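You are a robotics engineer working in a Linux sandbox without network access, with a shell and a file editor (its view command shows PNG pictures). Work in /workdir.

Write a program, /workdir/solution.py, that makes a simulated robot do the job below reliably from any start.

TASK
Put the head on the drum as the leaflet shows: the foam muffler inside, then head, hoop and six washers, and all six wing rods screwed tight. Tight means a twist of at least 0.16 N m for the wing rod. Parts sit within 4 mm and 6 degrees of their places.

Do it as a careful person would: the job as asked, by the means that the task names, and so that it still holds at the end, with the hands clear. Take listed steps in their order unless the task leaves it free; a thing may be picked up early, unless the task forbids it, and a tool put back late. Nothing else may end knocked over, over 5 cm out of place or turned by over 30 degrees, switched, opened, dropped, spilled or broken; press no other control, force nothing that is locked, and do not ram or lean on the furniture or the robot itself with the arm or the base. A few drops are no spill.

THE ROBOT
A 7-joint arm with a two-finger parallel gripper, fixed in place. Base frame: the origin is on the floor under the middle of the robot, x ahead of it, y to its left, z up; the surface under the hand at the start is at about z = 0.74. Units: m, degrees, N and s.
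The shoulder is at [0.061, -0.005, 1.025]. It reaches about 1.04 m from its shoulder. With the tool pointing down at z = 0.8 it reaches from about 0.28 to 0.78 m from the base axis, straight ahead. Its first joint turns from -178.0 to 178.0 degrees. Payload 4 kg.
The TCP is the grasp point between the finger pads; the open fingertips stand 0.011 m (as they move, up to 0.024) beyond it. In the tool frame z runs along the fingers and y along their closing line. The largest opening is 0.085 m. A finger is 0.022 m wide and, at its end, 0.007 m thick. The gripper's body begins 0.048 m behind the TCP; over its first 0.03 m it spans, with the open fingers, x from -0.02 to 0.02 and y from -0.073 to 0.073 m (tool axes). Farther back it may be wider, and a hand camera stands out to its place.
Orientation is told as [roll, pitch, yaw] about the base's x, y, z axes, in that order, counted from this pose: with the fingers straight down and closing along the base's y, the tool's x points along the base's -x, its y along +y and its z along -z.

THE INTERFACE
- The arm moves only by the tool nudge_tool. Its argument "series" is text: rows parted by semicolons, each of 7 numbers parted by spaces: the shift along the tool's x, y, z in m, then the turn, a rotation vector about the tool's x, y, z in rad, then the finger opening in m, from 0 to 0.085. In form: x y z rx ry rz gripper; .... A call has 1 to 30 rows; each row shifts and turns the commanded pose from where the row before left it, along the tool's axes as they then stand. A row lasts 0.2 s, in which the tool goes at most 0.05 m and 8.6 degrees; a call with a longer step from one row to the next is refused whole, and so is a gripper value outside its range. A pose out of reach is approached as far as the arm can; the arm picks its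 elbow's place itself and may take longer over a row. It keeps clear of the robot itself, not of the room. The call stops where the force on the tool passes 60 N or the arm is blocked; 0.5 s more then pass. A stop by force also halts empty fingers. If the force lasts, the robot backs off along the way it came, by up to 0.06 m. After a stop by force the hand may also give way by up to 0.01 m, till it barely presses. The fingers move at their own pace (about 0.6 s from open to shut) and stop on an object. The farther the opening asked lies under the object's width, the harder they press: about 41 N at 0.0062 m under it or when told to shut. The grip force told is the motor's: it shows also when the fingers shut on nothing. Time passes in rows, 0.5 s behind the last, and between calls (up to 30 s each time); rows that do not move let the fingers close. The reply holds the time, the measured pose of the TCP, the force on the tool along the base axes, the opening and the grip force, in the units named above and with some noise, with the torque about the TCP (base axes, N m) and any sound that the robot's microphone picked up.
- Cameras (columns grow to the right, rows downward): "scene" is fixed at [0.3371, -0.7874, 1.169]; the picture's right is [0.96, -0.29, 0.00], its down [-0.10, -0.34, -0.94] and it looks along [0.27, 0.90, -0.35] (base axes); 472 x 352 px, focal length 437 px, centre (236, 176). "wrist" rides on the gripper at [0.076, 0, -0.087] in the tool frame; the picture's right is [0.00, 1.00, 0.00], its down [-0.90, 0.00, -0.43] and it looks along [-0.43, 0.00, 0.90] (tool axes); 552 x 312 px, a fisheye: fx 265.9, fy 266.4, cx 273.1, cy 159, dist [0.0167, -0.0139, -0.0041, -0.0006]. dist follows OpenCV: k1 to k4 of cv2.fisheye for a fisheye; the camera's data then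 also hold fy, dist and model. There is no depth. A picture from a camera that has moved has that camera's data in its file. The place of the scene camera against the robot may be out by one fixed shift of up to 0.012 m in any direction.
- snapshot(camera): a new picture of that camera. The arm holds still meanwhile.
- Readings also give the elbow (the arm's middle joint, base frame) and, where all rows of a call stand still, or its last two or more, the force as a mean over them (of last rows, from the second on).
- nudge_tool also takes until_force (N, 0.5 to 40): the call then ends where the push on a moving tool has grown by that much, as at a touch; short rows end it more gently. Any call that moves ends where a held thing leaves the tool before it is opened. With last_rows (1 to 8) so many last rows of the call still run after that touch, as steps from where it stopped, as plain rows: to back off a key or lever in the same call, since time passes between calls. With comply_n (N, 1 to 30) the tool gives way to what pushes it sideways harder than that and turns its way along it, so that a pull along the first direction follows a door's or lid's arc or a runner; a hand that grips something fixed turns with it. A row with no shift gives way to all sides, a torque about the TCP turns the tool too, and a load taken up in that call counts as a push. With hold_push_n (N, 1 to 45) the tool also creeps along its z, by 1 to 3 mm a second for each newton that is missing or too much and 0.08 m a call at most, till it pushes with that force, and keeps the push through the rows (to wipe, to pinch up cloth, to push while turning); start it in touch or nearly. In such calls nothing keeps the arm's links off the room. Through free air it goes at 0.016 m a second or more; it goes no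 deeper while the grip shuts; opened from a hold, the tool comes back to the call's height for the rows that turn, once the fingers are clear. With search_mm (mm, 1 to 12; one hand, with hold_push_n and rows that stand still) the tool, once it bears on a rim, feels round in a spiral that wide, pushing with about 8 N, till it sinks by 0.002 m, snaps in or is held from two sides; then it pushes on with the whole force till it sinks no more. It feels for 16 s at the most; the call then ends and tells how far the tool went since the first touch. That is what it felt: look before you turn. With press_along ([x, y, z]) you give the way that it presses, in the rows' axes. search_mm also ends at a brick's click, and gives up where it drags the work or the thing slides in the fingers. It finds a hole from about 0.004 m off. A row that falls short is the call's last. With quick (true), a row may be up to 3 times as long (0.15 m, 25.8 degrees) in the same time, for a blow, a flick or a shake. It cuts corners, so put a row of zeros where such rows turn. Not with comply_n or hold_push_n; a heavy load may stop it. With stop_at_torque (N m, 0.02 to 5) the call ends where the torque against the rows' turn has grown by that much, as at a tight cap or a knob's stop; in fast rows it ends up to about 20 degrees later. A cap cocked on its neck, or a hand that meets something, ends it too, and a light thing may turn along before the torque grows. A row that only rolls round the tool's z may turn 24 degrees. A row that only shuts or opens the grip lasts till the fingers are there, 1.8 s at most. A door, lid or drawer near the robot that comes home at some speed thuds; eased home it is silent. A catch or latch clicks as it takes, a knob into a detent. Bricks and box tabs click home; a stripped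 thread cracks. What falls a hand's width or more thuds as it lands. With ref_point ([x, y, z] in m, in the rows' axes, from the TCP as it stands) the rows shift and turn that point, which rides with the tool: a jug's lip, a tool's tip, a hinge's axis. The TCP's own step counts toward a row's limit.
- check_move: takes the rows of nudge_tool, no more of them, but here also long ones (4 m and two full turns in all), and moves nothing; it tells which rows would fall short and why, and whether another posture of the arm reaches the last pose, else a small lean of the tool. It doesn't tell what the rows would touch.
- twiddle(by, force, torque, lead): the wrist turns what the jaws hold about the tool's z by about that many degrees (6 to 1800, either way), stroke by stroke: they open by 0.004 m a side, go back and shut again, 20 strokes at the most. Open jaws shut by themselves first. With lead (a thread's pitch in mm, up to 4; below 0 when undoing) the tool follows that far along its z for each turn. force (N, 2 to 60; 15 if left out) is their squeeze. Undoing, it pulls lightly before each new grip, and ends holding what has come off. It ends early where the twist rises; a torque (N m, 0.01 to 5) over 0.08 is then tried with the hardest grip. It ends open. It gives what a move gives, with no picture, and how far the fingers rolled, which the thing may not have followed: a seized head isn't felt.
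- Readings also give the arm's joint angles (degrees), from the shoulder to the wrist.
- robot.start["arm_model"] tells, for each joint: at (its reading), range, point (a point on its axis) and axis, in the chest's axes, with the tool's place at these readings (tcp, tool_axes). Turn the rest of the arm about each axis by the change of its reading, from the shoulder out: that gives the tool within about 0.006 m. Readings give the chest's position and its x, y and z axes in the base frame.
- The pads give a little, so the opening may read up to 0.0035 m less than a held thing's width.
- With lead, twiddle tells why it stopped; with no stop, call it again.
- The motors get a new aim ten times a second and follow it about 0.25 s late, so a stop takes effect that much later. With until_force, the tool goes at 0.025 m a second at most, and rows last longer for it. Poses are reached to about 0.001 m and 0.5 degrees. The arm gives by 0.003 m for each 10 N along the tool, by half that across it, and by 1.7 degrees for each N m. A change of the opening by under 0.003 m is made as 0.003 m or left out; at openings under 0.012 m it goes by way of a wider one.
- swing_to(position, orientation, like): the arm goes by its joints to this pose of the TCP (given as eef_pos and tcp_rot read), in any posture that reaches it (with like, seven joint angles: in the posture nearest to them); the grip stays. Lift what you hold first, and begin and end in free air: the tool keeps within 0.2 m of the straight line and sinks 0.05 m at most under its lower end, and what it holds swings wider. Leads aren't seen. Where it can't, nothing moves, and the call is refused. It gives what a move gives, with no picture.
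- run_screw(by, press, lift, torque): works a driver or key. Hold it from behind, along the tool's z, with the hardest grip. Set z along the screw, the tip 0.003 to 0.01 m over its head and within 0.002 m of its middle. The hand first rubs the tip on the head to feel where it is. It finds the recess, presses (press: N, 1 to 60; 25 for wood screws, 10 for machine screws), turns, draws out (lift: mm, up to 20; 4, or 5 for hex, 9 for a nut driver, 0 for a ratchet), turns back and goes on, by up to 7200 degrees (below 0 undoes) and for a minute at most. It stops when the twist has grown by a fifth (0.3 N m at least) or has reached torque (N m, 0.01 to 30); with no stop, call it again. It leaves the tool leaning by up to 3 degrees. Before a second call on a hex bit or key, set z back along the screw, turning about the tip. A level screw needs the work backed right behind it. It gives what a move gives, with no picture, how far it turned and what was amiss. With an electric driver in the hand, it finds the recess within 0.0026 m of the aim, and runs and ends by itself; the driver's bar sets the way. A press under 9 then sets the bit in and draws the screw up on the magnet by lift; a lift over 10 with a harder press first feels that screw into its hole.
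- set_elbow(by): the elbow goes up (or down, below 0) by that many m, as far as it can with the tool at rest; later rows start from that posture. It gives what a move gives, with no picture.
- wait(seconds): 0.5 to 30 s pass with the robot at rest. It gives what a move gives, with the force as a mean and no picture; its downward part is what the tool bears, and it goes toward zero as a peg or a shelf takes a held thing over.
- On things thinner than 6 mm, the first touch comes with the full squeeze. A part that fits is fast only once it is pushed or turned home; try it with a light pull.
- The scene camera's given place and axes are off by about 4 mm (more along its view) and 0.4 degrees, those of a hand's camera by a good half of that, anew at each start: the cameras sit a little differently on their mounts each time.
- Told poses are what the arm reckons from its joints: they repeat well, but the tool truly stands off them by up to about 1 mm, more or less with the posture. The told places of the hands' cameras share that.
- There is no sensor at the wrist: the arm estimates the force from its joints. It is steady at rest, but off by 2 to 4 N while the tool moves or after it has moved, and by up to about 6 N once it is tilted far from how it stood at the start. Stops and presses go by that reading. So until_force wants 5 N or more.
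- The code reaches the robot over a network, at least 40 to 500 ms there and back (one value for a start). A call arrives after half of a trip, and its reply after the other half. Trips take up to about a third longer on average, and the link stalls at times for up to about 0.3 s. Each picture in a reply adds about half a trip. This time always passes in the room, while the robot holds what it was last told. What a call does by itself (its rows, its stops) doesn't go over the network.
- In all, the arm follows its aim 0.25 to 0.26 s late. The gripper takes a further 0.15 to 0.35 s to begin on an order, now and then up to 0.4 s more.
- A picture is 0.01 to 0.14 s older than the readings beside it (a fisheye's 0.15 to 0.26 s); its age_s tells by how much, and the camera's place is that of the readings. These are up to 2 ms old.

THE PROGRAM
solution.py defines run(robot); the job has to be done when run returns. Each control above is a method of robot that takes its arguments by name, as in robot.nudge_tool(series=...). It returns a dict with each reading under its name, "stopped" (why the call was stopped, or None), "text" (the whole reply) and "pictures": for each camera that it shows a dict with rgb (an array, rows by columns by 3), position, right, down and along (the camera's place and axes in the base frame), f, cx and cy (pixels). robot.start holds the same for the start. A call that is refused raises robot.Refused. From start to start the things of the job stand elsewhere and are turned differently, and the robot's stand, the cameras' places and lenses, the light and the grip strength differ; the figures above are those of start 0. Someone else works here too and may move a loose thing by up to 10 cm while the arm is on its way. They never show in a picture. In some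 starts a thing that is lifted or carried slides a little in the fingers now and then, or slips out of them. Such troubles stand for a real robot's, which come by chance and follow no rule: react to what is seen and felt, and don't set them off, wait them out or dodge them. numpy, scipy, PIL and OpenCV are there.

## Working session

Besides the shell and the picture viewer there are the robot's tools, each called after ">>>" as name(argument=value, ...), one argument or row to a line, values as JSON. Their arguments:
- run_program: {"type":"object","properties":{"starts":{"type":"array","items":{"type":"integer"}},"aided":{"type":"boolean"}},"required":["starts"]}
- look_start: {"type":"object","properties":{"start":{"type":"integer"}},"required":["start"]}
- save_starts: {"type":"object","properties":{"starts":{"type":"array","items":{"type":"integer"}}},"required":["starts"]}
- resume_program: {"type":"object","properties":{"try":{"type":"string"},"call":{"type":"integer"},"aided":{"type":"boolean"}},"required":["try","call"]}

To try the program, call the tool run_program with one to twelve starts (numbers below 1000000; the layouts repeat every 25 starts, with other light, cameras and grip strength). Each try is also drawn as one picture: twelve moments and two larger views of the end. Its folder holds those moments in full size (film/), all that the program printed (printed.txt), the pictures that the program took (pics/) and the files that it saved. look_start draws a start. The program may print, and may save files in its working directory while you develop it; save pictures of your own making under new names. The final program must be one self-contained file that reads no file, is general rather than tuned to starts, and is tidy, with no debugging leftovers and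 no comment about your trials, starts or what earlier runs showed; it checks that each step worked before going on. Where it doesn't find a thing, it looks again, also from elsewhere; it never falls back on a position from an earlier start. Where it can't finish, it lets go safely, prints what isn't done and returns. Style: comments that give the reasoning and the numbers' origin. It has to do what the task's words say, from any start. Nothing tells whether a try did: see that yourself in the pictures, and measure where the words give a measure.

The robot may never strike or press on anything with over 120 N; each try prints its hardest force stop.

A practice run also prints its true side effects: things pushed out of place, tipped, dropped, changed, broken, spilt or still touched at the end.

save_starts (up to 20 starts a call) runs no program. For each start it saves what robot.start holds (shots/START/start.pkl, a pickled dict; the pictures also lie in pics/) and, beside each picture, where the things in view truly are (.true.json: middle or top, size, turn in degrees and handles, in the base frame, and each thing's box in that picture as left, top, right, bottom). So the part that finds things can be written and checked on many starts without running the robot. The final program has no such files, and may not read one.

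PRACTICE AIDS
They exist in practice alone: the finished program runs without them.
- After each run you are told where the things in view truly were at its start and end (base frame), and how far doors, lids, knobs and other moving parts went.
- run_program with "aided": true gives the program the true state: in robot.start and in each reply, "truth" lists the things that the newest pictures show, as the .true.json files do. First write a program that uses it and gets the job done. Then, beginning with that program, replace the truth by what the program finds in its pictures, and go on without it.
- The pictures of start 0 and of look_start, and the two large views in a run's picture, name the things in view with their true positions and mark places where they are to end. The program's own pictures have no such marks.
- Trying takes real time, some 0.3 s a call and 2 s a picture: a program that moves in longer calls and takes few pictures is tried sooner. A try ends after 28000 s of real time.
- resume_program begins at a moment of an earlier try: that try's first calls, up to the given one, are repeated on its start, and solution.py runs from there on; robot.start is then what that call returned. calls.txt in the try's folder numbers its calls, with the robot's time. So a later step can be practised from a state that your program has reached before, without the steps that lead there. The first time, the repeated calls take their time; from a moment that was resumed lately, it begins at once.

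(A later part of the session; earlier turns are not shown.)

```bash
cd /workdir; cat src/m_parts.py src/n_fasten.py
```

```text
# ---------------------------------------------------------------------------- muffler, head and hoop

class BigParts:
    """Each step looks at its part, ends if that is in place, and else moves it and looks again."""

    def __init__(self, hand, racking):
        self.hand, self.racking, self.bench, self.arm = hand, racking, hand.bench, hand.arm

    def off_centre(self, p):
        return at(p - self.bench.shell[0], 0)

    def muffler_in(self, guess):
        bench = self.bench
        for _ in range(8):
            with self.hand.mending():
                bench.locate_muffler(guess)
                p, R = bench.muffler
                # The ring leaves it 2.5 mm all round; standing on the ring, it would lean by 6 degrees.
                if np.linalg.norm(self.off_centre(p)) < 0.0035 and angle(R[:, 2], UP) < 4 \
                        and p[2] < SHELL_FLOOR + 0.034:
                    return
                guess = self.move_muffler(p, R)
                continue
            guess = at(self.hand.mishap_place, 0.785)
        raise Failed("the muffler is not in its ring")

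    def move_muffler(self, p, R):
        """Stands the muffler in its ring or, if no hold allows that, lays it on the table; tells where."""
        bench, arm = self.bench, self.arm
        bench.muffler = None
        solids = bench.solids()
        if angle(R[:, 2], UP) < 5:
            R = np.eye(3)
        holds = ranked(muffler_holds(p, R), solids, arm, 0.002)
        seat = at(bench.shell[0], SHELL_FLOOR + 0.0275)       # 3 mm too low, so that it surely touches
        standing = [(0, seat, frame(end * UP, heading(yaw))) for end in (1, -1) for yaw in range(0, 360, 15)]
        level = turn_onto(R[:, 2], at(R[:, 2], 0) + 1e-6) @ R
        lying = [(cost, at(place, TABLE + 0.026), turn(UP, bearing(place) + yaw - bearing(level[:, 2])) @ level)
                 for cost, place in bench.free_places(0.07) for yaw in (60, 120, 240, 300)]
        for poses in (standing, lying):
            for hold in holds[:30]:
                k = best_placing(hold, poses, solids, arm, 0.004)
                if k is not None:
                    LOG('PLAN muffler', 'stand' if poses is standing else 'lay', 'lean %.0f' % angle(hold.R[:, 2], -UP), hold.width)
                    self.hand.take(hold)
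                    TRUE_HELD(bench, hold, 'muffler')
                    self.hand.lay_down(poses[k][1:])
                    return poses[k][1]
        raise Failed("the muffler can't be got at")

    def head_on(self):
        bench, guess = self.bench, self.bench.head[0]
        for _ in range(8):
            with self.hand.mending():
                p, R = bench.head = bench.locate(HEAD, guess)
                off = np.linalg.norm(self.off_centre(p))
                if off < 0.003 and p[2] < FILM_TOP + 0.003 and angle(R[:, 2], UP) < 2:
                    return
                if off < 0.05:
                    self.shove_head(p)
                elif not self.move_head(p, R):
                    self.racking.run(force=True)      # rods may lie where the hand has to go
                    continue
                guess = at(bench.shell[0], FILM_TOP)
                continue
            guess = at(self.hand.mishap_place, FILM_ON_PEDESTAL)
        raise Failed("the head is not on the shell")

    def move_head(self, p, R):
        """Hooks the far side of the head's ring over the shell's rim, with the finger under its near side
        between two lugs, and draws that finger out. False if the head can't be got at."""
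        bench, arm, hand = self.bench, self.arm, self.hand
        head, bench.head = bench.head, None
        solids = bench.solids()
        for hold in ranked(head_holds(p, R), solids, arm, 0.001)[:10]:
            poses = []
            for azimuth in bearing(bench.shell[1][:, 0]) + np.arange(30, 360, 60):
                ahead = heading(azimuth)
                level = frame(UP, np.cross(UP, ahead))
                poses.append((0, at(bench.shell[0], FILM_TOP + 0.013) + 0.003 * ahead,
                              turn(np.cross(UP, ahead), 7) @ level))
            k = best_placing(hold, poses, solids, arm, -0.006)
            if k is not None:
                break
        else:
            bench.head = head
            return False
        LOG('PLAN head az %.0f dip %.0f to %.0f' % (bearing(hold.R[:, 2]) - bench.board.yaw, 90 - angle(hold.R[:, 2], -UP), 30 + 60 * k))
        hand.take(hold, lift=0.13)
        p, R = hold.tool_pose(*poses[k][1:])
        arm.move(arm.aim_p, turn_onto(hold.R[:, 2], at(hold.R[:, 2], 0)) @ hold.R, twist=4)
        bench.go(p + UP * 0.03, R)
        TRUE_HELD(bench, hold, 'head')
        back = -unit(at(R[:, 2], 0))
        arm.follow([(p, R), (p + 0.003 * back, R)], step=0.004)
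        ST(arm, 'head down')
        arm.set_grip(0.026)
        arm.shift(-R[:, 2] * 0.03, step=0.004)
        hand.let_go(0.026, unit(UP + 0.4 * back))
        return True

    def shove_head(self, p):
        """Pushes a head that lies on the rim toward the middle, with both fingertips, till it drops on."""
        bench, arm = self.bench, self.arm
        inward = -unit(self.off_centre(p))
        arm.grip = 0.04
        for lean in (0, 15, 30):
            for side in (0, 180):
                R = turn(np.cross(p, UP), lean) @ tool(bearing(inward) + side)
                tip = at(bench.shell[0], 0.8215 + 0.011 * np.sin(np.radians(lean))) - 0.115 * inward
                end = tip - R[:, 2] * tip_reach(arm.grip)
                start = end - inward * (np.linalg.norm(self.off_centre(p)) + 0.012)
                if arm.reaches(start + UP * 0.04, R):
                    bench.go(start + UP * 0.04, R)
                    arm.move(start, step=0.005, until_force=6)
                    arm.move(end, step=0.002, until_force=5)
                    ST(arm, 'shoved')
                    arm.follow([(arm.aim_p - 0.004 * inward, R), (arm.aim_p - 0.004 * inward + UP * 0.05, R)], step=0.01)
                    return
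        raise Failed("the head's edge is out of reach")

    def hoop_miss(self, p, R):
        """The shell's pose turned to match the hoop's ears, and how far the worst ear is off its lug."""
        centre, axes = self.bench.shell
        axes = turn(UP, bearing(R[:, 0]) + wrap(bearing(axes[:, 0]) - bearing(R[:, 0]), 60))
        return axes, np.linalg.norm((p + six() @ R.T - centre - six() @ axes.T)[:, :2], axis=1).max()

    def hoop_on(self):
        bench, guess = self.bench, self.bench.hoop[0]
        for attempt in range(8):
            with self.hand.mending():
                p, R = bench.hoop = bench.locate(HOOP, guess)
                axes, miss = self.hoop_miss(p, R)
                LOG('hoop miss %.1f' % (miss * 1000))
                seated = abs(p[2] - EAR_TOP) < 0.003 and angle(R[:, 2], UP) < 1.5 and miss < 0.012
                # The lugs' countersinks take up 3 mm; less is asked for at first.
                if seated and miss < (0.0016 if attempt < 4 else 0.0028):
                    shell = bearing(bench.shell[1][:, 0])
                    bench.hoop = p, turn(UP, shell + wrap(bearing(R[:, 0]) - shell, 60))
                    return
                if seated:
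                    self.slide_hoop(p, R, axes)
                else:
                    self.move_hoop(p, R)
                guess = at(bench.shell[0], EAR_TOP)
                continue
            guess = at(self.hand.mishap_place, EAR_ON_BOARD)
        raise Failed("the hoop is not on the head")

    def move_hoop(self, p, R):
        """Hooks the hoop's far side over the head's ring, draws it back and lowers the near side."""
        bench, arm, hand = self.bench, self.arm, self.hand
        bench.hoop = None
        solids = bench.solids()
        # On the drum, the head's film lets the inner finger in by only 14 mm.
        depth = 0.016 if p[2] < 0.8 else 0.012
        centre, axes = bench.shell
        poses = [(0, at(centre, EAR_TOP + 0.008), axes @ turn(UP, 60 * k)) for k in range(6)]
        for hold in ranked(hoop_holds(p, R, depth), solids, arm, -0.001):
            k = best_placing(hold, poses, solids, arm, -0.001)
            if k is not None:
                break
        else:
            raise Failed("the hoop can't be got at")
        hand.take(hold, lift=0.14)
        bench.go(*hold.tool_pose(poses[k][1] + UP * 0.06, poses[k][2]))
        # It droops in the fingers by 2 or 3 degrees; the ears near the camera show just how it hangs.
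        view = bench.picture()
        p, R = hold.thing_pose(arm.p, arm.R)
        wall = arm.p + arm.R[:, 2] * tip_reach(hold.width)
        ahead = unit(at(p - wall, 0))
        droop = turn(np.cross(UP, ahead), 2.5)
        p, R = wall + droop @ (p - wall), droop @ R
        hold.seat(arm.p, arm.R, p, R)
        TRUE_HELD(bench, hold, 'hoop', False)
        *seen, share = fit([view], HOOP, p, R, [0.001, 0.001, 0.003, 2, 2, 2], (8, 5, 3, 2, 2))
        if share > 0.5:
            hold.seat(arm.p, arm.R, *seen)
        LOG('   in hand share %.2f' % share)
        TRUE_HELD(bench, hold, 'hoop', False)
        p, R = hold.tool_pose(at(centre, EAR_TOP + 0.0055), turn(np.cross(UP, ahead), 3) @ poses[k][2])
        arm.move(p + 0.003 * ahead + UP * 0.014, R, step=0.015, twist=4)
        arm.refine()
        arm.follow([(p + 0.003 * ahead, R), (p - 0.0025 * ahead, R)], step=0.003)
        arm.shift(-UP * 0.015, step=0.002, until_force=5)
        ST(arm, 'hoop down')
        arm.move(at(p, arm.p[2] + 0.0005), step=0.002)
        hand.let_go(0.016)

    def slide_hoop(self, p, R, axes):
        """Slides and turns a seated hoop till its ears are over the lugs."""
        bench, arm, hand = self.bench, self.arm, self.hand
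        bench.hoop = None
        hold, = ranked(hoop_holds(p, R, 0.01), bench.solids(), arm, -0.001)[:1]
        bench.hoop = p, R
        hand.grip(hold)
        arm.move(*hold.tool_pose(at(bench.shell[0], p[2]), axes), step=0.001, twist=1)
        hand.let_go(0.016)

    def draw_drum(self):
        """Draws the drum toward the shoulder by a lug, till the tool can stand upright over every lug."""
        bench, arm = self.bench, self.arm
        for _ in range(4):
            with self.hand.mending():
                centre = bench.shell[0]
                inward = unit(at(arm.kin.points[1] - centre, 0))
                far = max(bench.lugs(), key=lambda lug: -lug @ inward)
                need = next(d for d in np.arange(0, 0.3, 0.005)
                            if arm.reaches(at(far + d * inward, 0.925), tool(bearing(far) + 180)))
                LOG('draw need', need)
                if need == 0:
                    return
                outward = unit(max(bench.lugs(), key=lambda lug: lug @ inward) - centre)
                R = tool(bearing(-outward), 10, 180)
                p = at(centre + 0.123 * outward, 0.792) - R[:, 2] * tip_reach(0.016)
                self.hand.grip(Hold(p, R, 0.016, 0.036, -R[:, 2], p, R, np.zeros((0, 4))))
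                self.hand.hold = None       # it is not to be lifted, whatever happens
                # The drum takes about 8 N to slide, and so lags 4 mm behind the tool.
                arm.shift(inward * (need + 0.008), step=0.01)
                ST(arm, 'drawn')
                arm.shift(-inward * 0.003)
                self.hand.let_go(0.03, -R[:, 2])
                bench.shell = centre + inward * need, bench.shell[1]
                bench.head = at(bench.shell[0], FILM_TOP), np.eye(3)
            bench.shell = bench.locate(SHELL, bench.shell[0])
            bench.head = at(bench.shell[0], FILM_TOP), np.eye(3)
        raise Failed("the far lugs are out of reach")

    def push_drum_to(self, home):
        """Pushes the drum from inside the hoop's far wall, so that it trails straight behind the fingers."""
        bench, arm = self.bench, self.arm
        centre = bench.shell[0]
        if np.linalg.norm(home - centre) < 0.01:
            return
        ahead = unit(at(home - centre, 0))
        arm.set_grip(0)
        for lean in (10, 15, 20, 25, 30):
            for side in (90, -90):
                R = tool(bearing(ahead), lean, side)
                # The shut fingertips are 14 mm thick, and go 3 mm over the film.
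                tip = UP * (FILM_TOP + 0.003 + 0.007 * np.sin(np.radians(lean))) - R[:, 2] * tip_reach(0)
                start, end = at(centre, 0) + 0.085 * ahead + tip, at(home, 0) + 0.099 * ahead + tip
                if arm.reaches(end + UP * 0.05, R) and arm.reaches(end, R):
                    bench.go(start + UP * 0.04, R)
                    arm.move(start, step=0.005, until_force=6)
                    arm.move(end, step=0.008)
                    ST(arm, 'pushed')
                    arm.follow([(end - 0.012 * ahead, R), (end - 0.012 * ahead + UP * 0.07, R)], step=0.012)
                    return


# ---------------------------------------------------------------------------- washers and rods

class Fastening:
    WASHER_ON_STRIP, WASHER_ON_EAR = Board.STRIP_TOP + 0.0045, EAR_TOP + 0.0045      # heights of its middle
    THREAD = 0.809      # where a rod's tip meets the thread; six turns of 1 mm later it is tight
    WIDE = 0.042        # the opening in which the fingers pass round a wing

    def __init__(self, hand, racking):
        self.hand, self.racking, self.bench, self.arm = hand, racking, hand.bench, hand.arm
        self.seats = list(range(6))         # of the strip, where a washer may still be

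    def inspect(self, k):
        """Looks at ear k; gives its place, and that of the washer on it, if any."""
        bench = self.bench
        centre, axes = bench.hoop
        axes = axes @ turn(UP, 60 * k)
        outward = bearing(axes[:, 0])
        for _ in range(3):
            view = bench.look_down(centre + 0.121 * axes[:, 0], (outward, outward + 180))
            red = [view.on_level(pixel, self.WASHER_ON_EAR) for pixel, area in red_spots(view) if area > 60]
            red = [p for p in red if np.linalg.norm(p - centre - 0.121 * axes[:, 0]) < 0.018]
            p, _, share = fit([view], EAR_RIM if red else EAR, centre, axes, [0.003, 0.003, 0, 0, 0, 0], (6, 4, 2, 2))
            ear = p + 0.121 * axes[:, 0]
            level = [w for w in level_washers(view, self.WASHER_ON_EAR) if np.linalg.norm(w - ear) < 0.012]
            EARLOG(bench, k, ear, share, red, level)
            if share > 0.5:
                return ear, (level + red + [None])[0], bool(level)
            centre, axes = bench.hoop = bench.locate(HOOP, centre)
            axes = turn(UP, outward + wrap(bearing(axes[:, 0]) - outward, 60))
            bench.hoop = centre, axes @ turn(UP, -60 * k)
        raise Failed("an ear of the hoop is not in sight")

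    def washer_hold(self, p, yaws):
        """The fingertips stop 2.5 mm over what the washer stands on."""
        tcp = p + UP * (tip_reach(0.016) - 0.002)
        holds = [(0, Hold(tcp, tool(yaw), 0.016, 0.03, UP, p, tool(yaw), np.array([[0, 0, 0, 0.011]]), 0.012))
                 for yaw in yaws]
        bench = self.bench
        return (ranked(holds, bench.solids(), self.arm, 0.0) + [None])[0]

    def next_washer(self):
        """A hold on the next washer of the strip."""
        bench = self.bench
        while self.seats:
            seat = at(bench.board.washer_seats[self.seats[0]], self.WASHER_ON_STRIP)
            yaws = bearing(seat) + 180 + np.arange(-90, 91, 30)
            view = bench.look_down(seat, yaws)
            for p in level_washers(view, seat[2]):
                if np.linalg.norm(p - seat) < 0.006:
                    WASHLOG(p)
                    return self.washer_hold(p, [bearing(-self.arm.aim_R[:, 0])]) or self.washer_hold(p, yaws)
            self.seats.pop(0)
        raise Failed("a washer is missing")

    def washer_on(self, k):
        """Sees to it that a washer sits in ear k, and notes just where."""
        bench, arm, hand = self.bench, self.arm, self.hand
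        for _ in range(6):
            with hand.mending():
                bench.washers.pop(k, None)
                ear, washer, level = self.inspect(k)
                if level and np.linalg.norm((washer - ear)[:2]) < 0.0015:
                    bench.washers[k] = washer
                    return
                outward = bearing(ear - bench.hoop[0])
                R = min((tool(outward), tool(outward + 180)), key=lambda R: turn_between(R, arm.aim_R))
                if washer is None:
                    hand.take(self.next_washer(), lift=0.05)
                    self.seats.pop(0)
                else:
                    hand.take(self.washer_hold(washer + UP * 0.002, [bearing(-R[:, 0])]), lift=0.05)
                p, R = hand.hold.tool_pose(at(ear, self.WASHER_ON_EAR), R)
                bench.go(p + UP * 0.02, R)
                arm.move(p + UP * 0.007, step=0.005)
                arm.refine()
                TRUE_HELD(bench, hand.hold, 'washer')
                arm.move(p - UP * 0.001, step=0.002, until_force=5)
                ST(arm, 'washer down %s' % ((arm.p - p) * 1000).round(1))
                hand.let_go(0.026)
        raise Failed("a washer doesn't sit in its ear")

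    def next_rod(self):
        """Looks at the racked rod nearest to the drum; if it is gone, all rods are sought and racked anew."""
        bench = self.bench
        for _ in range(4):
            racked = [rod for rod in bench.rods if rod.hole is not None]
            if racked:
                old = min(racked, key=lambda rod: rod.hole)
                wing = bearing(old.R[:, 0])
                view = bench.look_down(old.p, (wing, wing + 180))
                rod = racked_rod([view], [rod_evidence(view)], bench.board, old.hole)
                bench.rods.remove(old)
                if rod is not None:
                    SHOW(bench, 'next rod', [rod])
                    return rod
            self.racking.rack_all()
        raise Failed("a rod is missing")

    def insert(self, k):
        """Takes a rod from the rack and puts it through washer k into the lug."""
        bench, arm, hand = self.bench, self.arm, self.hand
        rod = self.next_rod()
        solids, seat = bench.solids(), bench.washers[k]
        place = at(seat, self.THREAD + Rod.TIP)
        poses = [(0, place, frame(-UP, heading(bearing(seat) + yaw))) for yaw in range(0, 360, 15)]
        for hold in islice(rod_holds(rod, (FLATS, ENDS), bench.fixed(), bench.loose(), arm, True), 12):
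            i = best_placing(hold, poses, solids, arm, 0.002)
            if i is not None:
                break
        else:
            raise Failed("a rod in the rack can't be got at")
        PLAN(rod, hold, k, poses[i][1:])
        try:
            hand.take(hold, lift=0.055)
        except Mishap:
            bench.rods.append(rod)
            raise
        p, R = hold.tool_pose(*poses[i][1:])
        bench.go(p + UP * 0.036, R)
        view = bench.picture()
        held = Rod(*hold.thing_pose(arm.p, arm.R))
        *seen, share = fit([view], Rod.STEM_SHAPE, held.p, held.R, [0.0007] * 3 + [3] * 3, (8, 5, 3, 2, 2))
        LOG('   hover share %.2f tip moved %s' % (share, ((Rod(*seen).tip - held.tip) * 1000).round(1)))
        TRUE_ROD(bench, hold)
        arm.refine()
        arm.move(p - UP * 0.004, step=0.003, until_force=6)
        ST(arm, 'rod down %s' % ((arm.p - p) * 1000).round(1))
        if arm.p[2] > p[2] + 0.008:
            arm.move(p + UP * 0.04, step=0.005)
            raise Mishap("a rod didn't go into its lug")
        arm.set_grip(self.WIDE)
        hand.hold, arm.load = None, np.zeros((0, 4))
        bench.screwed[k] = Rod(place, poses[i][2], k)

    def twist(self):
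        """The torque about the upright, as a mean at rest."""
        self.arm.rest(1.0)
        return self.arm.reply["ft_torque"][2]

    def screw(self, k):
        """Turns rod k by half turns, taking its wing by the flats, till it is tight. True if it is."""
        bench, arm = self.bench, self.arm
        rod = bench.screwed[k]
        middle = bearing(rod.p) + 180       # of the strokes; there the last joint is in the middle of its range
        yaw = middle + wrap(bearing(rod.R[:, 0]) - middle, 180)
        p = rod.p + UP * (tip_reach(0.007) - 0.006)
        arm.grip = self.WIDE
        if np.linalg.norm(arm.p - p) > 0.004 or angle(arm.R[:, 2], -UP) > 2:
            arm.shift(UP * 0.035, step=0.012)
            del bench.screwed[k]
            bench.go(p + UP * 0.035, tool(middle))
            bench.screwed[k] = rod
            arm.move(p, step=0.008, until_force=9)
            arm.report_trouble()
        tight = False
        for stroke in range(20):
            arm.roll(wrap(bearing(-arm.aim_R[:, 0]) - middle) - (yaw - middle))
            arm.refine(at_most=2)
            arm.move(p, tool(yaw))
            arm.set_grip(0)
            if abs(arm.opening - 0.007) > 0.003:
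                ST(arm, 'no wing')
                break
            arm.roll(yaw - middle + 90, 0.0005, stop_at_torque=0.45)
            turned = yaw - middle - wrap(bearing(-arm.aim_R[:, 0]) - middle)
            p = p - UP * 0.001 * turned / 360
            ST(arm, 'stroke %d turned %.0f off %s' % (stroke, turned, ((arm.p - p) * 1000).round(1))) if arm.stopped or stroke % 4 == 0 else 0
            loaded = self.twist() if arm.stopped else None
            wing = yaw - turned
            bench.screwed[k] = Rod(at(rod.p, p[2] + 0.006 - tip_reach(0.007)), frame(-UP, heading(wing + 90)), k)
            arm.set_grip(self.WIDE)
            # The reading has an offset, which shows once the fingers are open. Twice what is asked is sure.
            tight = loaded is not None and abs(loaded - self.twist()) > 0.32
            LOG('      twist', loaded, arm.reply["ft_torque"][2]) if loaded is not None else 0
            if tight:
                break
            yaw = middle + 90 if turned > yaw - middle + 85 else wing
        arm.shift(UP * 0.035, step=0.012)
        return tight

    def rod_in(self, k):
        for _ in range(5):
            with self.hand.mending():
                if k not in self.bench.screwed:
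                    self.washer_on(k)
                    self.insert(k)
                if self.screw(k):
                    return
        raise Failed("a rod is not tight")
```

```bash
cd /workdir; cat exp/j1.py exp/hooks.py tools/mk.sh tools/lib.py tools/p.sh; ls tools exp runs | head -120
```

```text
def run(robot):
    import traceback
    b=Bench(robot); hand=Hand(b); racking=Racking(hand); big=BigParts(hand,racking); fast=Fastening(hand,racking)
    def step(n): LOG('=====',n,'t',b.arm.reply['clock'],'cpu %.0f'%_t.process_time())
    try:
        b.find_the_board(); b.calibrate(); views=b.survey()
        pose=find_muffler(views,b.board,(-0.36,-0.4),(0.0,0.4))
        b.shell=b.locate(SHELL,b.shell[0]); home=b.shell[0]
        step('muffler'); big.muffler_in(pose and pose[0])
        step('head'); big.head_on()
        step('rack'); LOG('racked',racking.rack_all())
        step('draw'); b.shell=b.locate(SHELL,b.shell[0]); big.draw_drum()
        step('hoop'); big.hoop_on()
        step('washers')
        for k in range(6): fast.washer_on(k)
        for k in (3,0,2,5,1,4): step('rod %d'%k); fast.rod_in(k)
        step('check')
        for k in (3,0,2,5,1,4): fast.rod_in(k)
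        step('home'); big.push_drum_to(home); b.over(at(home,.83))
        step('DONE')
    except Exception: LOG(traceback.format_exc()); step('FAILED')

import pickle,time as _t
np.set_printoptions(precision=4, suppress=True, linewidth=200)
def LOG(*x):
    with open('log.txt','a') as f: print(*x,file=f)
def ST(a,tag=''):
    LOG('  ',tag,'| p',a.p,'err',((a.p-a.aim_p)*1000).round(1),'F',a.force,'op',a.opening,a.reply['grasp_force'],'q',a.q.round().astype(int),'t',a.reply['clock'], ('STOP '+a.stopped[:70]) if a.stopped else '', a.reply.get('sound',''))
NS=[0]; TRUTH=[]
def KEEP(b,rep):
    a=b.arm; NS[0]+=1
    pickle.dump(dict(pic=rep['pictures']['wrist'],p=a.p,R=a.R,q=a.q,truth=rep.get('truth'),opening=a.opening,mount=b.mount,gain=b.gain,
        board=b.board and (*b.board.origin[:2],b.board.yaw),shell=b.shell,head=b.head,hoop=b.hoop,muffler=b.muffler,t=a.reply['clock']),open('shot_%03d.pkl'%NS[0],'wb'))
    TRUTH.append(rep.get('truth') or [])
def TRUE(name,near=None,n=1):
    ts=[t for T in TRUTH[:-n-1:-1] for t in T if name in t['name']]
    if not ts: return None
    return ts[0] if near is None else min(ts,key=lambda t:round(float(np.linalg.norm(np.array(t['centre'])-near)),3))
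def SHOW(b,tag,rods=None):
    LOG(tag,'shot',NS[0],'t',b.arm.reply['clock'],'cpu %.0f'%_t.process_time())
    for rod in (b.rods if rods is None else rods)+REJ:
        c=rod.p+rod.axis*.0255; t=TRUE('rod',c,3 if rods is not None else 25)
        if any(rod is r for r in REJ) and rod.share<.3: continue
        LOG('     ','REJ' if any(rod is r for r in REJ) else 'rod',(b.board.local(c)*1000).round().astype(int),'hole',rod.hole,'tilt %.0f m %.0f s %.2f'%(angle(-rod.axis,UP),rod.merit,rod.share),
            t and 'err %s tilt %d yaw %.0f'%(((c-t['centre'])*1000).round(1),t['tilt'],wrap(bearing(rod.R[:,0])-t['yaw'],180)))
    REJ.clear()
REJ=[]
def REJECT(rod,ok):
    if not ok: REJ.append(rod)
def PLAN(rod,hold,k,pose):
    p,R=hold.tool_pose(*pose)
    LOG('PLAN w',hold.width,'lean %.0f theta %.0f cam %.1f'%(angle(hold.R[:,2],-UP),angle(hold.R[:,2],rod.axis),hold.R[:,0]@rod.axis),'way',hold.way.round(1),'inner',hold.inner_p,'hole',k,'heading %.0f'%(bearing(R[:,2])),'crowded'*int(hold.crowded),'cpu %.0f'%_t.process_time())
def TRUE_ROD(b,hold):
    rod=Rod(*hold.thing_pose(b.arm.p,b.arm.R)); c=rod.p+rod.axis*.0255; t=TRUE('rod',c)
    if t: LOG('      in hand shot',NS[0],'true-model',((t['centre']-c)*1000).round(1),'tilt %d/%.0f'%(t['tilt'],angle(-rod.axis,UP)))
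MID=dict(head=-.0065,hoop=.001,muffler=0,washer=-.0015,shell=-.021)
def CMP(name,p,R,n=1,period=60):
    c=p+MID[name]*(R[:,2] if name!='washer' else UP); t=TRUE(name,c,n)
    return t and 'true-model %s tilt %s/%.1f yaw %.1f'%(((t['centre']-c)*1000).round(1),t.get('tilt'),angle(R[:,2],UP),wrap(t.get('yaw',0)+90-bearing(R[:,0]),period))
def TRUE_HELD(b,hold,name,snap=True):
    if 'truth' not in b.robot.start: return
    if snap: b.picture()
    LOG('      in hand shot',NS[0],name,CMP(name,*hold.thing_pose(b.arm.p,b.arm.R)))
def ROUND(b,shape,pose,views):
    name={SHELL:'shell',HOOP:'hoop',HEAD:'head'}[shape]
    p,R,share=fit(views,shape,*pose,FREE,(4,3,2,2))
    LOG('  located',name,'shot',NS[0],b.board.local(pose[0]),CMP(name,*pose,2),'| free %.2f'%share,((p-pose[0])*1000).round(1),'tilt %.1f'%angle(R[:,2],UP))
def MUFF(b,pose): LOG('  muffler shot',NS[0],b.board.local(pose[0]),'off centre',((pose[0]-b.shell[0])*1000).round(1),CMP('muffler',*pose,3))
def EARLOG(b,k,ear,share,red,level):
    t=TRUE('hoop'); e=None
    if t: e=min(np.array(t['centre'])+six()@turn(UP,t['yaw']+90).T,key=lambda e:np.linalg.norm(e-ear))
    w=TRUE('washer',ear)
    LOG('  ear',k,'shot',NS[0],'share %.2f'%share,'true-model',t and ((e-ear)*1000).round(1)[:2],'red',len(red),'washer-ear',[((w-ear)*1000).round(1)[:2] for w in level],w and np.linalg.norm(w['centre']-ear)<.03 and ('true',((w['centre']-ear)*1000).round(1),w['tilt']))
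def WASHLOG(p): LOG('  washer shot',NS[0],CMP('washer',p,np.eye(3)))
def ROWS(a,route,end):
    q=a.kin.solve(*route[0][-1],end,1)
    if q is not None and np.abs(q-a.q).max()>30: LOG('   rows gave',a.q.round(),'plan',q.round())
M_=[0,0]
def MARK(a): M_[:]=a.reply['clock'],a.q
def SWUNG(a,end): LOG("   SWING %s -> %s %.0fs rows would give %s" % (M_[1].round(), a.q.round(), a.reply['clock'] - M_[0], end if end is None else end.round()))
#!/bin/bash
cd /workdir; cat src/*.py exp/hooks.py exp/$1.py > solution.py; python3 -m py_compile solution.py
import pickle,glob,sys,json
for f in sorted(glob.glob('/workdir/src/*.py'))+['/workdir/exp/hooks.py']: exec(compile(open(f).read(),f,'exec'))
LOG=print
np.set_printoptions(precision=4,suppress=True,linewidth=170)
def shots(run,pat='*'):
    return [pickle.load(open(f,'rb')) for f in sorted(glob.glob(f'/workdir/runs/{run}/shot_{pat}.pkl'))]
def circle(c,r,n=90):
    t=np.linspace(0,2*np.pi,n); return np.array(c)+r*np.stack([np.cos(t),np.sin(t),0*t],1)
def overlay(v,curves,sc=4,crop=None):
    im=cv2.resize(np.clip(v.rgb,0,255).astype(np.uint8),None,fx=sc,fy=sc,interpolation=cv2.INTER_CUBIC)[:,:,::-1].copy()
    cols=[(0,255,0),(255,0,255),(255,255,0),(0,0,255),(255,0,0),(0,255,255)]
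    for i,c in enumerate(curves):
        u=(v.project(c)+0.5)*sc-0.5
        for x,y in u:
            if abs(x)<1e4 and abs(y)<1e4: cv2.circle(im,(int(x*16),int(y*16)),16,cols[i%6],-1,cv2.LINE_AA,4)
    if crop is not None:
        x,y,w,h=crop; x=int(np.clip(x-w/2,0,v.width-w)); y=int(np.clip(y-h/2,0,v.height-h))
        im=im[y*sc:(y+h)*sc,x*sc:(x+w)*sc]
    return im
def layout(s):
    th={}
    for cam in ['scene','wrist']:
        for t in json.load(open(f'/workdir/shots/{s%25}/pics/000_{cam}.true.json'))['things']:
            th[(t['name'],tuple(t['centre']))]=t
    th=list(th.values()); yaw={5:45,6:-45}.get(s%25,0)
    sh=[t for t in th if any(n in t['name'] for n in ('shell','hoop','head'))][0]
    off=[0.035,0] if 'shell' in sh['name'] else [0.025,-0.295] if 'hoop' in sh['name'] else [0.022,0.295]
    return at(sh['centre'],0)-turn(UP,yaw)@[*off,0],yaw,th

def mkview(s,mount=np.zeros(6),gain=None,screens=()):
    if 'pictures' in s:
        pic=s['pictures']['wrist']; hand=(np.array(s['eef_pos']),Rotation.from_euler("xyz", s["tcp_rot"], degrees=True).as_matrix() @ DOWN,s['opening'])
    else: pic=s['pic']; hand=(s['p'],s['R'],s['opening'])
    return View(pic,mount,colour_gain(pic['rgb']) if gain is None else gain,hand,screens)
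def mont(ims,cols,out='/workdir/view/a.png'):
    H=max(i.shape[0] for i in ims);W=max(i.shape[1] for i in ims)
    ims=[cv2.copyMakeBorder(i if i.ndim==3 else cv2.cvtColor(i,cv2.COLOR_GRAY2BGR),0,H-i.shape[0],0,W-i.shape[1],0) for i in ims]
    while len(ims)%cols: ims.append(np.zeros_like(ims[0]))
    cv2.imwrite(out,np.vstack([np.hstack(ims[i:i+cols]) for i in range(0,len(ims),cols)]))
def u8(x,lo=0,hi=1): return np.clip((x-lo)/(hi-lo)*255,0,255).astype(np.uint8)
def bgr(v): return np.clip(v.rgb,0,255).astype(np.uint8)[:,:,::-1].copy()
class FakeRobot:
    class Refused(Exception): pass
    def __init__(s,start): s.start=pickle.load(open(f'/workdir/shots/{start%25}/start.pkl','rb'))
def bench_at(run,n):
    s=shots(run,'%03d'%n)[0]; b=Bench(FakeRobot(int(run.split('start')[1])))
    b.mount,b.gain=s['mount'],s['gain']; b.board=Board(*s['board'])
    b.shell,b.head,b.hoop,b.muffler=s['shell'],s['head'],s['hoop'],s['muffler']
    if b.head is not None and len(b.head)==3: b.head=(b.head,np.eye(3))
    if b.muffler is not None and len(b.muffler)==3: b.muffler=None
    a=b.arm; a.p,a.R,a.q=s['p'],s['R'],s['q']; a.rebase()
    return b,s
#!/bin/bash
sed -E 's/ T \[[^]]*\]//; s/ +/ /g' /workdir/runs/$1/log.txt | cut -c1-${2:-220}
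exp:
base.py
dev.py
e1.py
e10.py
e11.py
e12.py
e13.py
e14.py
e2.py
e3.py
e4.py
e5.py
e6.py
e7.py
e8.py
e9.py
hooks.py
j1.py
k1.py
r1.py

runs:
002_start1
004_start0
005_start0
006_start0
007_start0
008_start2
009_start0
009_start25
010_start0
011_start0
011_start25
011_start50
011_start75
012_start0
012_start25
012_start50
012_start75
013_start0
014_start0
014_start25
014_start50
014_start75
015_start0
016_start0
016_start25
016_start50
016_start75
017_start50
018_start0
019_start0
020_start100
020_start101
020_start102
020_start105
020_start106
020_start108
020_start114
020_start115
020_start116
020_start120
020_start121
020_start124
021_start100
021_start102
021_start105
021_start106
021_start115
021_start121
022_start100
022_start102
023_start100
023_start102
023_start105
023_start106
023_start114
023_start115
023_start121
023_start124
var_e10_0
var_e10_1
var_e10_2
var_e10_3
var_e12_0
var_e12_1
var_e12_2
var_e12_3
var_e7_0
var_e7_1
var_e7_2
var_e7_3
var_e8_0
var_e8_1
var_e8_2
var_e8_3

tools:
lib.py
mk.sh
mont.py
p.sh
rodbench.py
rods.py
show.py
truths.py
```

View /workdir/start0/pics/000_scene.png

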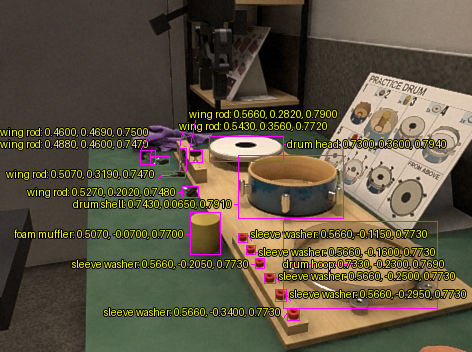

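```bash
cd /workdir; cat tools/rodbench.py; cat tools/rods.py; python3 tools/rods.py | head -60; ls runs/023_start105 | head -20; ls runs/023_start105/film
```

```text
import sys,re,os,time as _t; sys.path.insert(0,'/workdir/tools')
from lib import *
import lib
from multiprocessing import Pool
def cases(pats,kind,every):
    out=[]
    for pat in pats:
      for d in sorted(glob.glob('/workdir/runs/'+pat)):
        if not os.path.exists(d+'/log.txt'): continue
        ns=[int(m) for m in re.findall(kind+r' shot (\d+)',open(d+'/log.txt').read())]
        if kind=='survey': ns=[n for i,n in enumerate(ns) if i==0 or n-ns[i-1]!=24][:5]
        else: ns=ns[:14]
        out+=[(os.path.basename(d),n,kind) for n in ns[::every]]
    return out
def one(c):
    run,n,kind=c; k=10 if kind=='survey' else 3
    S=[shots(run,'%03d'%i)[0] for i in range(n-k+1,n+1)]; s=S[-1]
    if 'shell' not in s: return c,[],[],[],0
    b,_=bench_at(run,n); t0=_t.process_time()
    scr=list(b.board.solids)+[post(b.shell[0], Board.TOP, 0.829, 0.1015),Cylinder(b.head[0] - 0.013 * b.head[1][:, 2], b.head[0], 0.107)]
    vs=[mkview(x,x['mount'],x['gain'],scr) for x in S]
    cl=find_cloths(vs,b.board)
    if kind=='survey': b.board=aligned(vs,b.board); lo,hi=np.array([-.35,-.25]),np.array([.03,.55])
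    else:
        m=b.board.local(np.mean([vs[0].origin,vs[2].origin],0))[:2]; lo,hi=m-.075,m+.075
    rods=find_rods(vs,b.board,lo,hi,b.parts()+cl)
    T={tuple(t['centre']):t for x in S for t in x['truth'] or [] if 'rod' in t['name']}
    T2=[]
    for cc,t in T.items():
        if all(np.linalg.norm(np.array(cc)-u['centre'])>.004 for u in T2): T2.append(t)
    miss,fp,err=[],[],[]
    for t in T2:
        l=b.board.local(np.array(t['centre']))
        ds=[np.linalg.norm(r.p+r.axis*.0255-t['centre']) for r in rods]
        if ds and min(ds)<.008: r=rods[int(np.argmin(ds))]; err.append((min(ds)*1000,abs(angle(-r.axis,UP)-t['tilt']),r.share,r.merit,r.hole is None))
        elif np.all(l[:2]>lo+.028) and np.all(l[:2]<hi-.028): miss.append(((l*1000).round().astype(int).tolist(),t['tilt']))
    for r in rods:
        if min([np.linalg.norm(r.p+r.axis*.0255-t['centre']) for t in T2]+[1])>.008: fp.append(((b.board.local(r.p+r.axis*.0255)*1000).round().astype(int).tolist(),round(r.merit),round(float(r.share),2)))
    return c,miss,fp,err,_t.process_time()-t0
if __name__=='__main__':
    lib.LOG=lambda *a:0
    cv2.setNumThreads(1)
    C=cases(sys.argv[3:],sys.argv[1],int(sys.argv[2]))
    with Pool(2) as P: R=P.map(one,C,1)
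    for c,m,f,e,t in R:
        if m or f: print(c[:2],'MISS' if m else '',m or '','FP' if f else '',f or '')
    E=np.array([x for r in R for x in r[3] if x[4]])
    print(len(C),'cases miss',sum(len(r[1]) for r in R),'fp',sum(len(r[2]) for r in R),'loose',len(E),'err med/90',np.percentile(E[:,:2],[50,90],axis=0).round(1).tolist(),'share 5%%',np.percentile(E[:,2],5).round(2),'cpu',np.mean([r[4] for r in R]).round(1))
import json, pickle, numpy as np
for s in range(25):
    d=pickle.load(open(f'shots/{s}/start.pkl','rb'))
    th={}
    for cam in ['scene','wrist']:
        for t in json.load(open(f'shots/{s}/pics/000_{cam}.true.json'))['things']:
            th[(t['name'],tuple(t['centre']))]=t
    sh=[t for k,t in th.items() if 'shell' in k[0] or 'hoop' in k[0] or 'head' in k[0]][0]
    off=[0.035,0] if 'shell' in sh['name'] else [0.025,-0.295] if 'hoop' in sh['name'] else [0.022,0.295]
    yaw={5:45,6:-45}.get(s,0); c,sn=np.cos(np.radians(yaw)),np.sin(np.radians(yaw))
    o=np.array(sh['centre'][:2])-off[0]*np.array([c,sn])-off[1]*np.array([-sn,c])
    out=[]
    for k,t in sorted(th.items()):
        if 'rod' in k[0] or 'muff' in k[0]:
            v=np.array(t['centre'][:2])-o; a,b=v@[c,sn],v@[-sn,c]
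            out.append('%s(%d,%d,%d|y%d t%d)'%('M' if 'muff' in k[0] else '',a*1000,b*1000,t['centre'][2]*1000,t.get('yaw',0)-yaw,t.get('tilt',0)))
    print(s,o.round(3),' '.join(out))
0 [0.708 0.065] M(-200,-135,770|y41 t0) (-247,403,750|y120 t75) (-219,395,747|y39 t96) (-200,254,747|y-74 t96) (-180,137,748|y19 t80) (-164,291,772|y-91 t14) (-142,216,790|y0 t0)
1 [0.658 0.015] M(-201,-103,770|y141 t0) (-209,300,747|y-130 t96) (-203,199,747|y-97 t96) (-180,335,748|y-152 t79) (-121,207,789|y-25 t7) (-117,156,761|y157 t96) (-101,475,747|y-57 t96)
2 [0.658 0.065] M(-155,-110,784|y-100 t0) (-216,436,747|y-59 t96) (-205,234,747|y-34 t96) (-201,346,747|y-77 t96) (-176,383,758|y-90 t60) (-163,153,761|y5 t96)
3 [0.658 0.165] M(-230,-131,770|y-19 t0) (-212,286,747|y155 t96) (-209,221,747|y144 t96) (-181,420,747|y-14 t96) (-142,216,790|y0 t0) (-142,263,790|y0 t0) (-88,144,761|y-153 t96)
4 [ 0.658 -0.035] M(-228,-105,770|y-128 t0) (-289,430,747|y179 t96) (-271,310,747|y131 t96) (-192,318,747|y128 t96) (-167,460,747|y-123 t81) (-133,149,790|y-82 t1) (-106,200,761|y9 t96)
5 [0.419 0.582] M(-135,-121,784|y-180 t0) (-127,440,757|y-20 t60) (-185,354,751|y-68 t104) (-217,274,747|y25 t96) (-161,264,789|y-103 t4) (-200,133,747|y-119 t96) (-106,211,761|y-193 t96)
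6 [ 0.582 -0.419] M(-208,140,770|y48 t0) (-183,196,747|y149 t96) (-229,246,747|y153 t96) (-141,169,790|y0 t0) (-190,302,747|y-42 t96) (-217,398,747|y-23 t96) (-141,357,790|y0 t0)
7 [0.658 0.065] M(-238,-96,770|y-150 t0) (-307,401,747|y124 t96) (-239,273,747|y20 t96) (-231,437,747|y-82 t96) (-194,331,747|y-135 t81) (-142,216,790|y0 t0) (-67,154,761|y68 t96)
8 [ 0.708 -0.135] M(-201,-115,770|y-49 t0) (-243,331,747|y4 t96) (-241,398,747|y97 t96) (-220,95,747|y-48 t96) (-203,399,747|y102 t96) (-191,354,750|y-107 t75) (-142,216,790|y0 t0)
9 [0.658 0.015] M(-235,-130,770|y67 t0) (-275,356,747|y-85 t96) (-220,232,747|y-139 t96) (-186,151,747|y-173 t96) (-174,414,749|y159 t78) (-142,217,790|y0 t0) (-89,463,747|y132 t96)
10 [ 0.658 -0.035] M(-212,-126,770|y-140 t0) (-258,370,747|y-12 t96) (-226,458,746|y-16 t90) (-209,289,747|y19 t96) (-201,396,747|y16 t96) (-142,169,790|y0 t0) (-142,216,790|y0 t0)
11 [ 0.708 -0.085] M(-132,-100,784|y-90 t0) (-234,347,747|y-44 t96) (-223,198,747|y-103 t96) (-216,445,747|y-28 t96) (-142,217,790|y0 t0) (-142,405,790|y0 t0) (-42,147,761|y34 t96)
12 [ 0.658 -0.135] M(-226,-95,770|y-162 t0) (-259,389,747|y82 t96) (-253,271,747|y61 t96) (-200,283,747|y-29 t96) (-186,415,747|y-173 t96) (-142,216,790|y0 t0) (-91,148,761|y-27 t96)
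13 [0.658 0.165] M(-221,-117,770|y75 t0) (-203,169,747|y-72 t96) (-203,348,747|y-95 t96) (-200,256,747|y-90 t96) (-199,289,746|y143 t83) (-199,423,747|y31 t96) (-142,216,790|y0 t0)
14 [ 0.658 -0.035] M(-231,-122,767|y-89 t90) (-290,285,747|y-26 t96) (-199,174,747|y132 t96) (-194,403,747|y-5 t96) (-184,265,747|y-22 t96) (-182,323,747|y-30 t96) (-105,153,761|y132 t96)
15 [0.658 0.165] M(-132,-100,784|y-90 t0) (-229,344,746|y-177 t84) (-209,335,747|y6 t96) (-189,251,747|y6 t96) (-189,399,748|y-139 t80) (-161,367,789|y83 t2) (-61,157,761|y-108 t96)
16 [0.708 0.065] M(-228,-110,770|y-41 t0) (-218,250,750|y161 t75) (-201,395,747|y-109 t96) (-196,309,753|y-139 t96) (-191,124,747|y-170 t96) (-180,321,747|y-3 t96) (-174,180,772|y161 t1)
17 [ 0.658 -0.035] M(-150,-101,784|y-45 t0) (-237,419,747|y43 t96) (-222,272,747|y99 t96) (-208,326,747|y143 t96) (-174,482,749|y-101 t95) (-142,216,790|y0 t0) (-43,157,761|y-90 t96)
18 [0.658 0.065] M(-132,-100,784|y-90 t0) (-260,343,747|y76 t96) (-250,236,747|y-34 t96) (-178,461,748|y-165 t78) (-142,169,790|y0 t0) (-142,216,790|y0 t0) (-142,358,790|y0 t0)
19 [0.708 0.065] M(-238,-132,770|y-1 t0) (-282,397,747|y-143 t96) (-218,261,747|y179 t96) (-208,320,747|y81 t96) (-208,419,747|y-122 t96) (-190,216,747|y-130 t96) (-90,147,761|y-48 t96)
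20 [0.708 0.015] M(-237,151,770|y-69 t0) (-257,381,747|y-41 t96) (-228,325,747|y153 t96) (-211,431,747|y134 t96) (-172,330,772|y-31 t0) (-108,221,763|y-153 t77) (-37,154,761|y-34 t96)
21 [0.658 0.165] M(-125,-98,784|y-89 t0) (-196,319,747|y-128 t81) (-193,256,750|y-82 t75) (-183,-124,752|y-101 t72) (-168,440,747|y-40 t96) (-142,310,790|y0 t0) (-27,156,761|y-55 t96)
22 [0.658 0.065] M(-201,-109,770|y94 t0) (-294,397,747|y173 t96) (-229,315,747|y-102 t96) (-216,396,747|y35 t96) (-201,186,747|y7 t96) (-142,216,790|y0 t0) (-45,144,761|y69 t96)
23 [0.658 0.165] M(-219,-129,770|y14 t0) (-244,287,747|y78 t96) (-220,387,747|y-100 t96) (-208,321,747|y-108 t96) (-201,431,747|y-106 t96) (-142,216,790|y0 t0) (-127,140,761|y117 t96)
24 [0.708 0.015] M(-195,-112,777|y150 t17) (-257,404,747|y-24 t96) (-250,219,747|y108 t96) (-196,199,751|y-176 t77) (-168,351,772|y-63 t5) (-152,457,746|y142 t89) (-74,154,761|y-8 t96)
calls.txt
film
film.png
log.txt
pics
printed.txt
shot_001.pkl
shot_002.pkl
shot_003.pkl
shot_004.pkl
shot_005.pkl
shot_006.pkl
shot_007.pkl
shot_008.pkl
shot_009.pkl
shot_010.pkl
shot_011.pkl
shot_012.pkl
shot_013.pkl
shot_014.pkl
00_0s.png
01_104s.png
02_446s.png
03_847s.png
04_1294s.png
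05_1964s.png
06_2992s.png
07_3677s.png
08_4520s.png
09_5555s.png
10_7564s.png
11_8693s.png
```

```bash
cd /workdir; for d in runs/023_*; do echo == $d; grep -n -B2 -A1 "would not swing" $d/log.txt | cut -c1-260 | head -24; done; grep -h -i -B1 "refus\|no way" runs/023_*/calls.txt | cut -c1-330 | head -30
```

```text
== runs/023_start100
== runs/023_start102
210-   shut | p [0.3818 0.2072 0.7655] err [ 0.4  0.  -0.4] F [-0.9 -2.1  2.4] op 0.0323 29.8 q [ 76  53   7 132 -88 -44   0] t 953.1  
211-   lifted | p [0.3811 0.206  0.8355] err [-0.  -0.8 -0. ] F [ 0.1 -2.   1.2] op 0.0323 29.8 q [ 76  40   7 133 -99 -45  18] t 955.2  
212:MISHAP the arm would not swing: it found no way there; nothing moved t 956.6
213-study shot 105 t 985.0 cpu 80
--
254-   shut | p [0.3834 0.2058 0.7667] err [0.  0.1 0. ] F [ 0.5 -0.9  2.4] op 0.0323 29.4 q [ 72  44  17 133 -88 -24  12] t 1120.3  
255-   lifted | p [0.3831 0.2048 0.8364] err [-0.  -0.4 -0.2] F [-0.1 -0.4  1. ] op 0.0323 29.4 q [  69   30   12  132 -111  -30   41] t 1122.3  
256:MISHAP the arm would not swing: it found no way there; nothing moved t 1123.7
257-study shot 133 t 1153.1 cpu 96
== runs/023_start105
139-   probe -6 0 depth 0.0015 | p [0.1253 0.6948 0.8593] err [0. 0. 0.] F [-0.3  1.7  1.9] op 0.0326 43.8 q [ 64  70  -8  37 -37  82 -74] t 655.9 STOP stopped in row 5: the force on the tool changed by as much as was aske 
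140-   probe 6 0 depth 0.0018 | p [0.1137 0.6975 0.859 ] err [0. 0. 0.] F [-2.8  2.2  1.6] op 0.0326 43.7 q [ 65  70  -8  39 -38  80 -74] t 659.5 STOP stopped in row 5: the force on the tool changed by as much as was aske 
141:MISHAP the arm would not swing: it found no way there; nothing moved t 670.4
142:MISHAP the arm would not swing: it found no way there; nothing moved t 702.6
143:MISHAP the arm would not swing: it found no way there; nothing moved t 715.1
144-study shot 78 t 730.2 cpu 69
== runs/023_start106
== runs/023_start114
== runs/023_start115
== runs/023_start121
123-   shut | p [0.393  0.4134 0.7634] err [ 0.2 -0.7  0.3] F [-2.7  0.4 -0.3] op 0.0319 24.5 q [ 20  58  -5 105 100 -49 -22] t 596.1  
124-   lifted | p [0.393  0.4127 0.8338] err [-0.1 -0.9  0.7] F [-0.1 -0.8 -0.8] op 0.0319 24.5 q [ 21  48  -4 107 105 -52 -32] t 598.1  
125:MISHAP the arm would not swing: it found no way there; nothing moved t 604.0
126-   SWING [ 21.  37.  -5. 105. 114. -56. -48.] -> [ -8.  -4.   2. 128.  -1.  45.   3.] 9s rows would give [-45.   5. -37. 134.   5.  30.  -3.]
== runs/023_start124
```

```bash
cd /workdir; grep -h "SWING" runs/023_*/log.txt | wc -l; grep -h "SWING" runs/023_*/log.txt | cut -c1-200 | awk 'NR%6==0' | head -40; for d in runs/023_*; do echo $d $(grep "=====" $d/log.txt | awk '{printf "%s:%s ", $2, $(NF-2)}'); done
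```

```text
191
   SWING [-10.  62.  -4. 114.  68. -86.  88.] -> [ 47.  34.   1. 118. -81. -77. 118.] 11s rows would give [ 34.  62. -17. 116. -71. -96.  97.]
   SWING [ 53.  28.  19. 119. -10.  11.  -9.] -> [  63.   13.    0.  113. -154.  -39.  119.] 11s rows would give [ 83.  37.  29. 126. -27.   2. -16.]
   SWING [ 63.  27.  31. 134. -54.  16.  48.] -> [  -3.  -19.   -0.  139.  -19.   59. -169.] 12s rows would give [  63.   43.   69.  130.  -74.   59. -127.]
   SWING [ 30.  23.   9. 128. -24.   6.  20.] -> [ 36.   7.   0. 120.  13.  31. -26.] 4s rows would give [ 53.  23.  21. 131. -26.   5.  10.]
   SWING [87. 22. -3. 86.  1. 73. 90.] -> [  41.   34.    1.   67.   11.   81. -102.] 13s rows would give [ 69.  50.  55.  83. -30.  65. -74.]
   SWING [ 83.  39.   0. 104.   4.  26. -10.] -> [ 73.  38.  -4.  66.  -3.  80. 120.] 12s rows would give [ 56.  54. -38.  77.  28.  63.  99.]
   SWING [ 75.  59.  -9.  50.  -2.  72. -88.] -> [66. 63. -4. 17. -8. 99. 82.] 11s rows would give [ 60.  72. -35.  30.  22.  80.  77.]
   SWING [ 57.  42. -27.  84.  21.  36.  -2.] -> [ 56.  28.  -2.  90. -16.  43.  40.] 4s rows would give [ 35.  38. -35.  95.  18.  32.  14.]
   SWING [ 86.  64.  16.  39. -10.  88.  26.] -> [ 42.   5.   4. 118.   1.  45.  -6.] 10s rows would give [ 68.  12.  36. 126. -12.  33.   8.]
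   SWING [ 58.  43. -29.  83.  24.  36.  -4.] -> [ 58.  28.  -2.  89. -15.  43.  38.] 4s rows would give [ 37.  39. -36.  94.  21.  32.  10.]
   SWING [ 81.  30.  19. 135.  39.  -9. -49.] -> [  91.   12.    2.  122. -126.  -33.   88.] 11s rows would give [122.  45.  46. 132.  13. -12. -66.]
   SWING [ 87.  33. -15.  91.  24.  55. -81.] -> [94. 32. -2. 78.  3. 58. -8.] 6s rows would give [ 77.  41. -34.  82.  30.  53. -28.]
   SWING [ 82.  32.  22. 135.  41. -12. -51.] -> [  89.   12.   -0.  121. -126.  -34.   87.] 12s rows would give [121.  46.  45. 133.  11. -13. -65.]
   SWING [ 78.  32.  17. 135.  27. -11. -37.] -> [  90.   12.    2.  122. -126.  -33.   87.] 11s rows would give [118.  45.  41. 133.  -1. -13. -52.]
   SWING [ 55.  43. -31.  84.  26.  36.  -5.] -> [ 56.  28.  -2.  90. -17.  43.  41.] 5s rows would give [ 33.  39. -38.  95.  22.  32.  11.]
   SWING [ 88.  56.  12.  59. -10.  64.   1.] -> [ 74.  34.   0.  74.   2.  72. -95.] 9s rows would give [ 94.  46.  34.  86. -26.  57. -73.]
   SWING [ 64.  31.  -3. 135. -33. -11.  24.] -> [  94.   12.    5.  122. -127.  -33.   87.] 10s rows would give [113.  42.  33. 132. -28. -14. -24.]
   SWING [ 71.  51. -29.  65.  30.  46. -15.] -> [72. 34. -2. 78. -7. 44. 18.] 4s rows would give [ 55.  43. -33.  83.  29.  37.  -7.]
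   SWING [ 21.  28. -28. 134. 128.   1. -99.] -> [ 53.  18.  -3. 100.   0.  60.  22.] 11s rows would give [  96.   40.   62.  112.  134.  -55. -112.]
   SWING [ 88.  56.  12.  59. -11.  65.   1.] -> [ 74.  33.   0.  74.   2.  72. -95.] 8s rows would give [ 94.  45.  35.  86. -26.  57. -73.]
   SWING [  98.   67.   25.   50.   14.   71. -104.] -> [ 80.  10.   2. 116.  27.  40. -65.] 8s rows would give [ 98.  33.  26. 129.  37.   5. -81.]
   SWING [ 85.  63.  25.  46. -10.  74. -88.] -> [  89.   57.    2.   38.   34.   92. -102.] 6s rows would give [101.  68.  35.  51.   3.  71. -99.]
   SWING [  19.   30.  -30.  134.  130.    4. -100.] -> [51. 18. -3. 99.  0. 60. 22.] 11s rows would give [  76.   32.   31.  111.  155.  -42. -133.]
   SWING [  21.   29.  -27.  134.  132.    2. -104.] -> [52. 18. -2. 99.  0. 61. 23.] 11s rows would give [  93.   41.   60.  112.  134.  -53. -112.]
   SWING [-37.  26. -26. 121.  28.  25. -24.] -> [-28.  26.  -2.  89. -12.  68. 106.] 9s rows would give [-62.  49. -61.  96.  35.  59.  67.]
   SWING [ 57.  52. -24.  55.  29.  68. -51.] -> [52. 60. -1. 23.  1. 85. -4.] 6s rows would give [ 47.  67. -29.  23.  29.  81. -10.]
   SWING [ 41.  24.  34. 119. -27.  31.  25.] -> [ 7. 26. -0. 86.  0. 67.  7.] 8s rows would give [ 29.  38.  33.  97. -25.  52.  30.]
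   SWING [ 62.  30.   9. 117.  29.  19. -74.] -> [  1.  45.  -2. 105. -83.  75. -31.] 8s rows would give [-20.  67. -34. 102. -68.  48. -24.]
   SWING [ 51.  35.  -3. 127. -36.  -8.  30.] -> [  40.   17.  -31.  110. -150.  -36.  136.] 12s rows would give [ 71.  36.  10. 123. -47.  -2.  29.]
   SWING [ 16.  38. -28.  84.  18.  50.   4.] -> [16. 24.  0. 92. -8. 55. 40.] 4s rows would give [ -6.  32. -32.  97.  15.  45.  20.]
   SWING [ 63.  44.  80.  96. -44.  78. -50.] -> [18. 23. -0. 92.  0. 65. -2.] 6s rows would give [ 52.  34.  53.  99. -31.  62.  27.]
runs/023_start100 muffler:83.8 head:138.6 FAILED:568.8
runs/023_start102 muffler:88.2 head:136.5 rack:450.5 draw:1783.5 hoop:1819.5 washers:1868.6 FAILED:2146.1
runs/023_start105 muffler:85.9 head:157.6 rack:315.8 draw:2064.8 hoop:2130.5 washers:2198.5 rod:2407.3 rod:2568.6 rod:2760.3 rod:2931.0 rod:4064.8 rod:5115.8 FAILED:8693.2
runs/023_start106 muffler:90.5 FAILED:490.8
runs/023_start114 muffler:69.6 FAILED:335.5
runs/023_start115 muffler:105.6 FAILED:574.8
runs/023_start121 muffler:87.2 head:142.3 rack:270.7 draw:1708.4 hoop:1775.9 washers:1886.1 rod:2159.4 FAILED:2629.1
runs/023_start124 muffler:101.9 head:173.9 FAILED:774.6
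```

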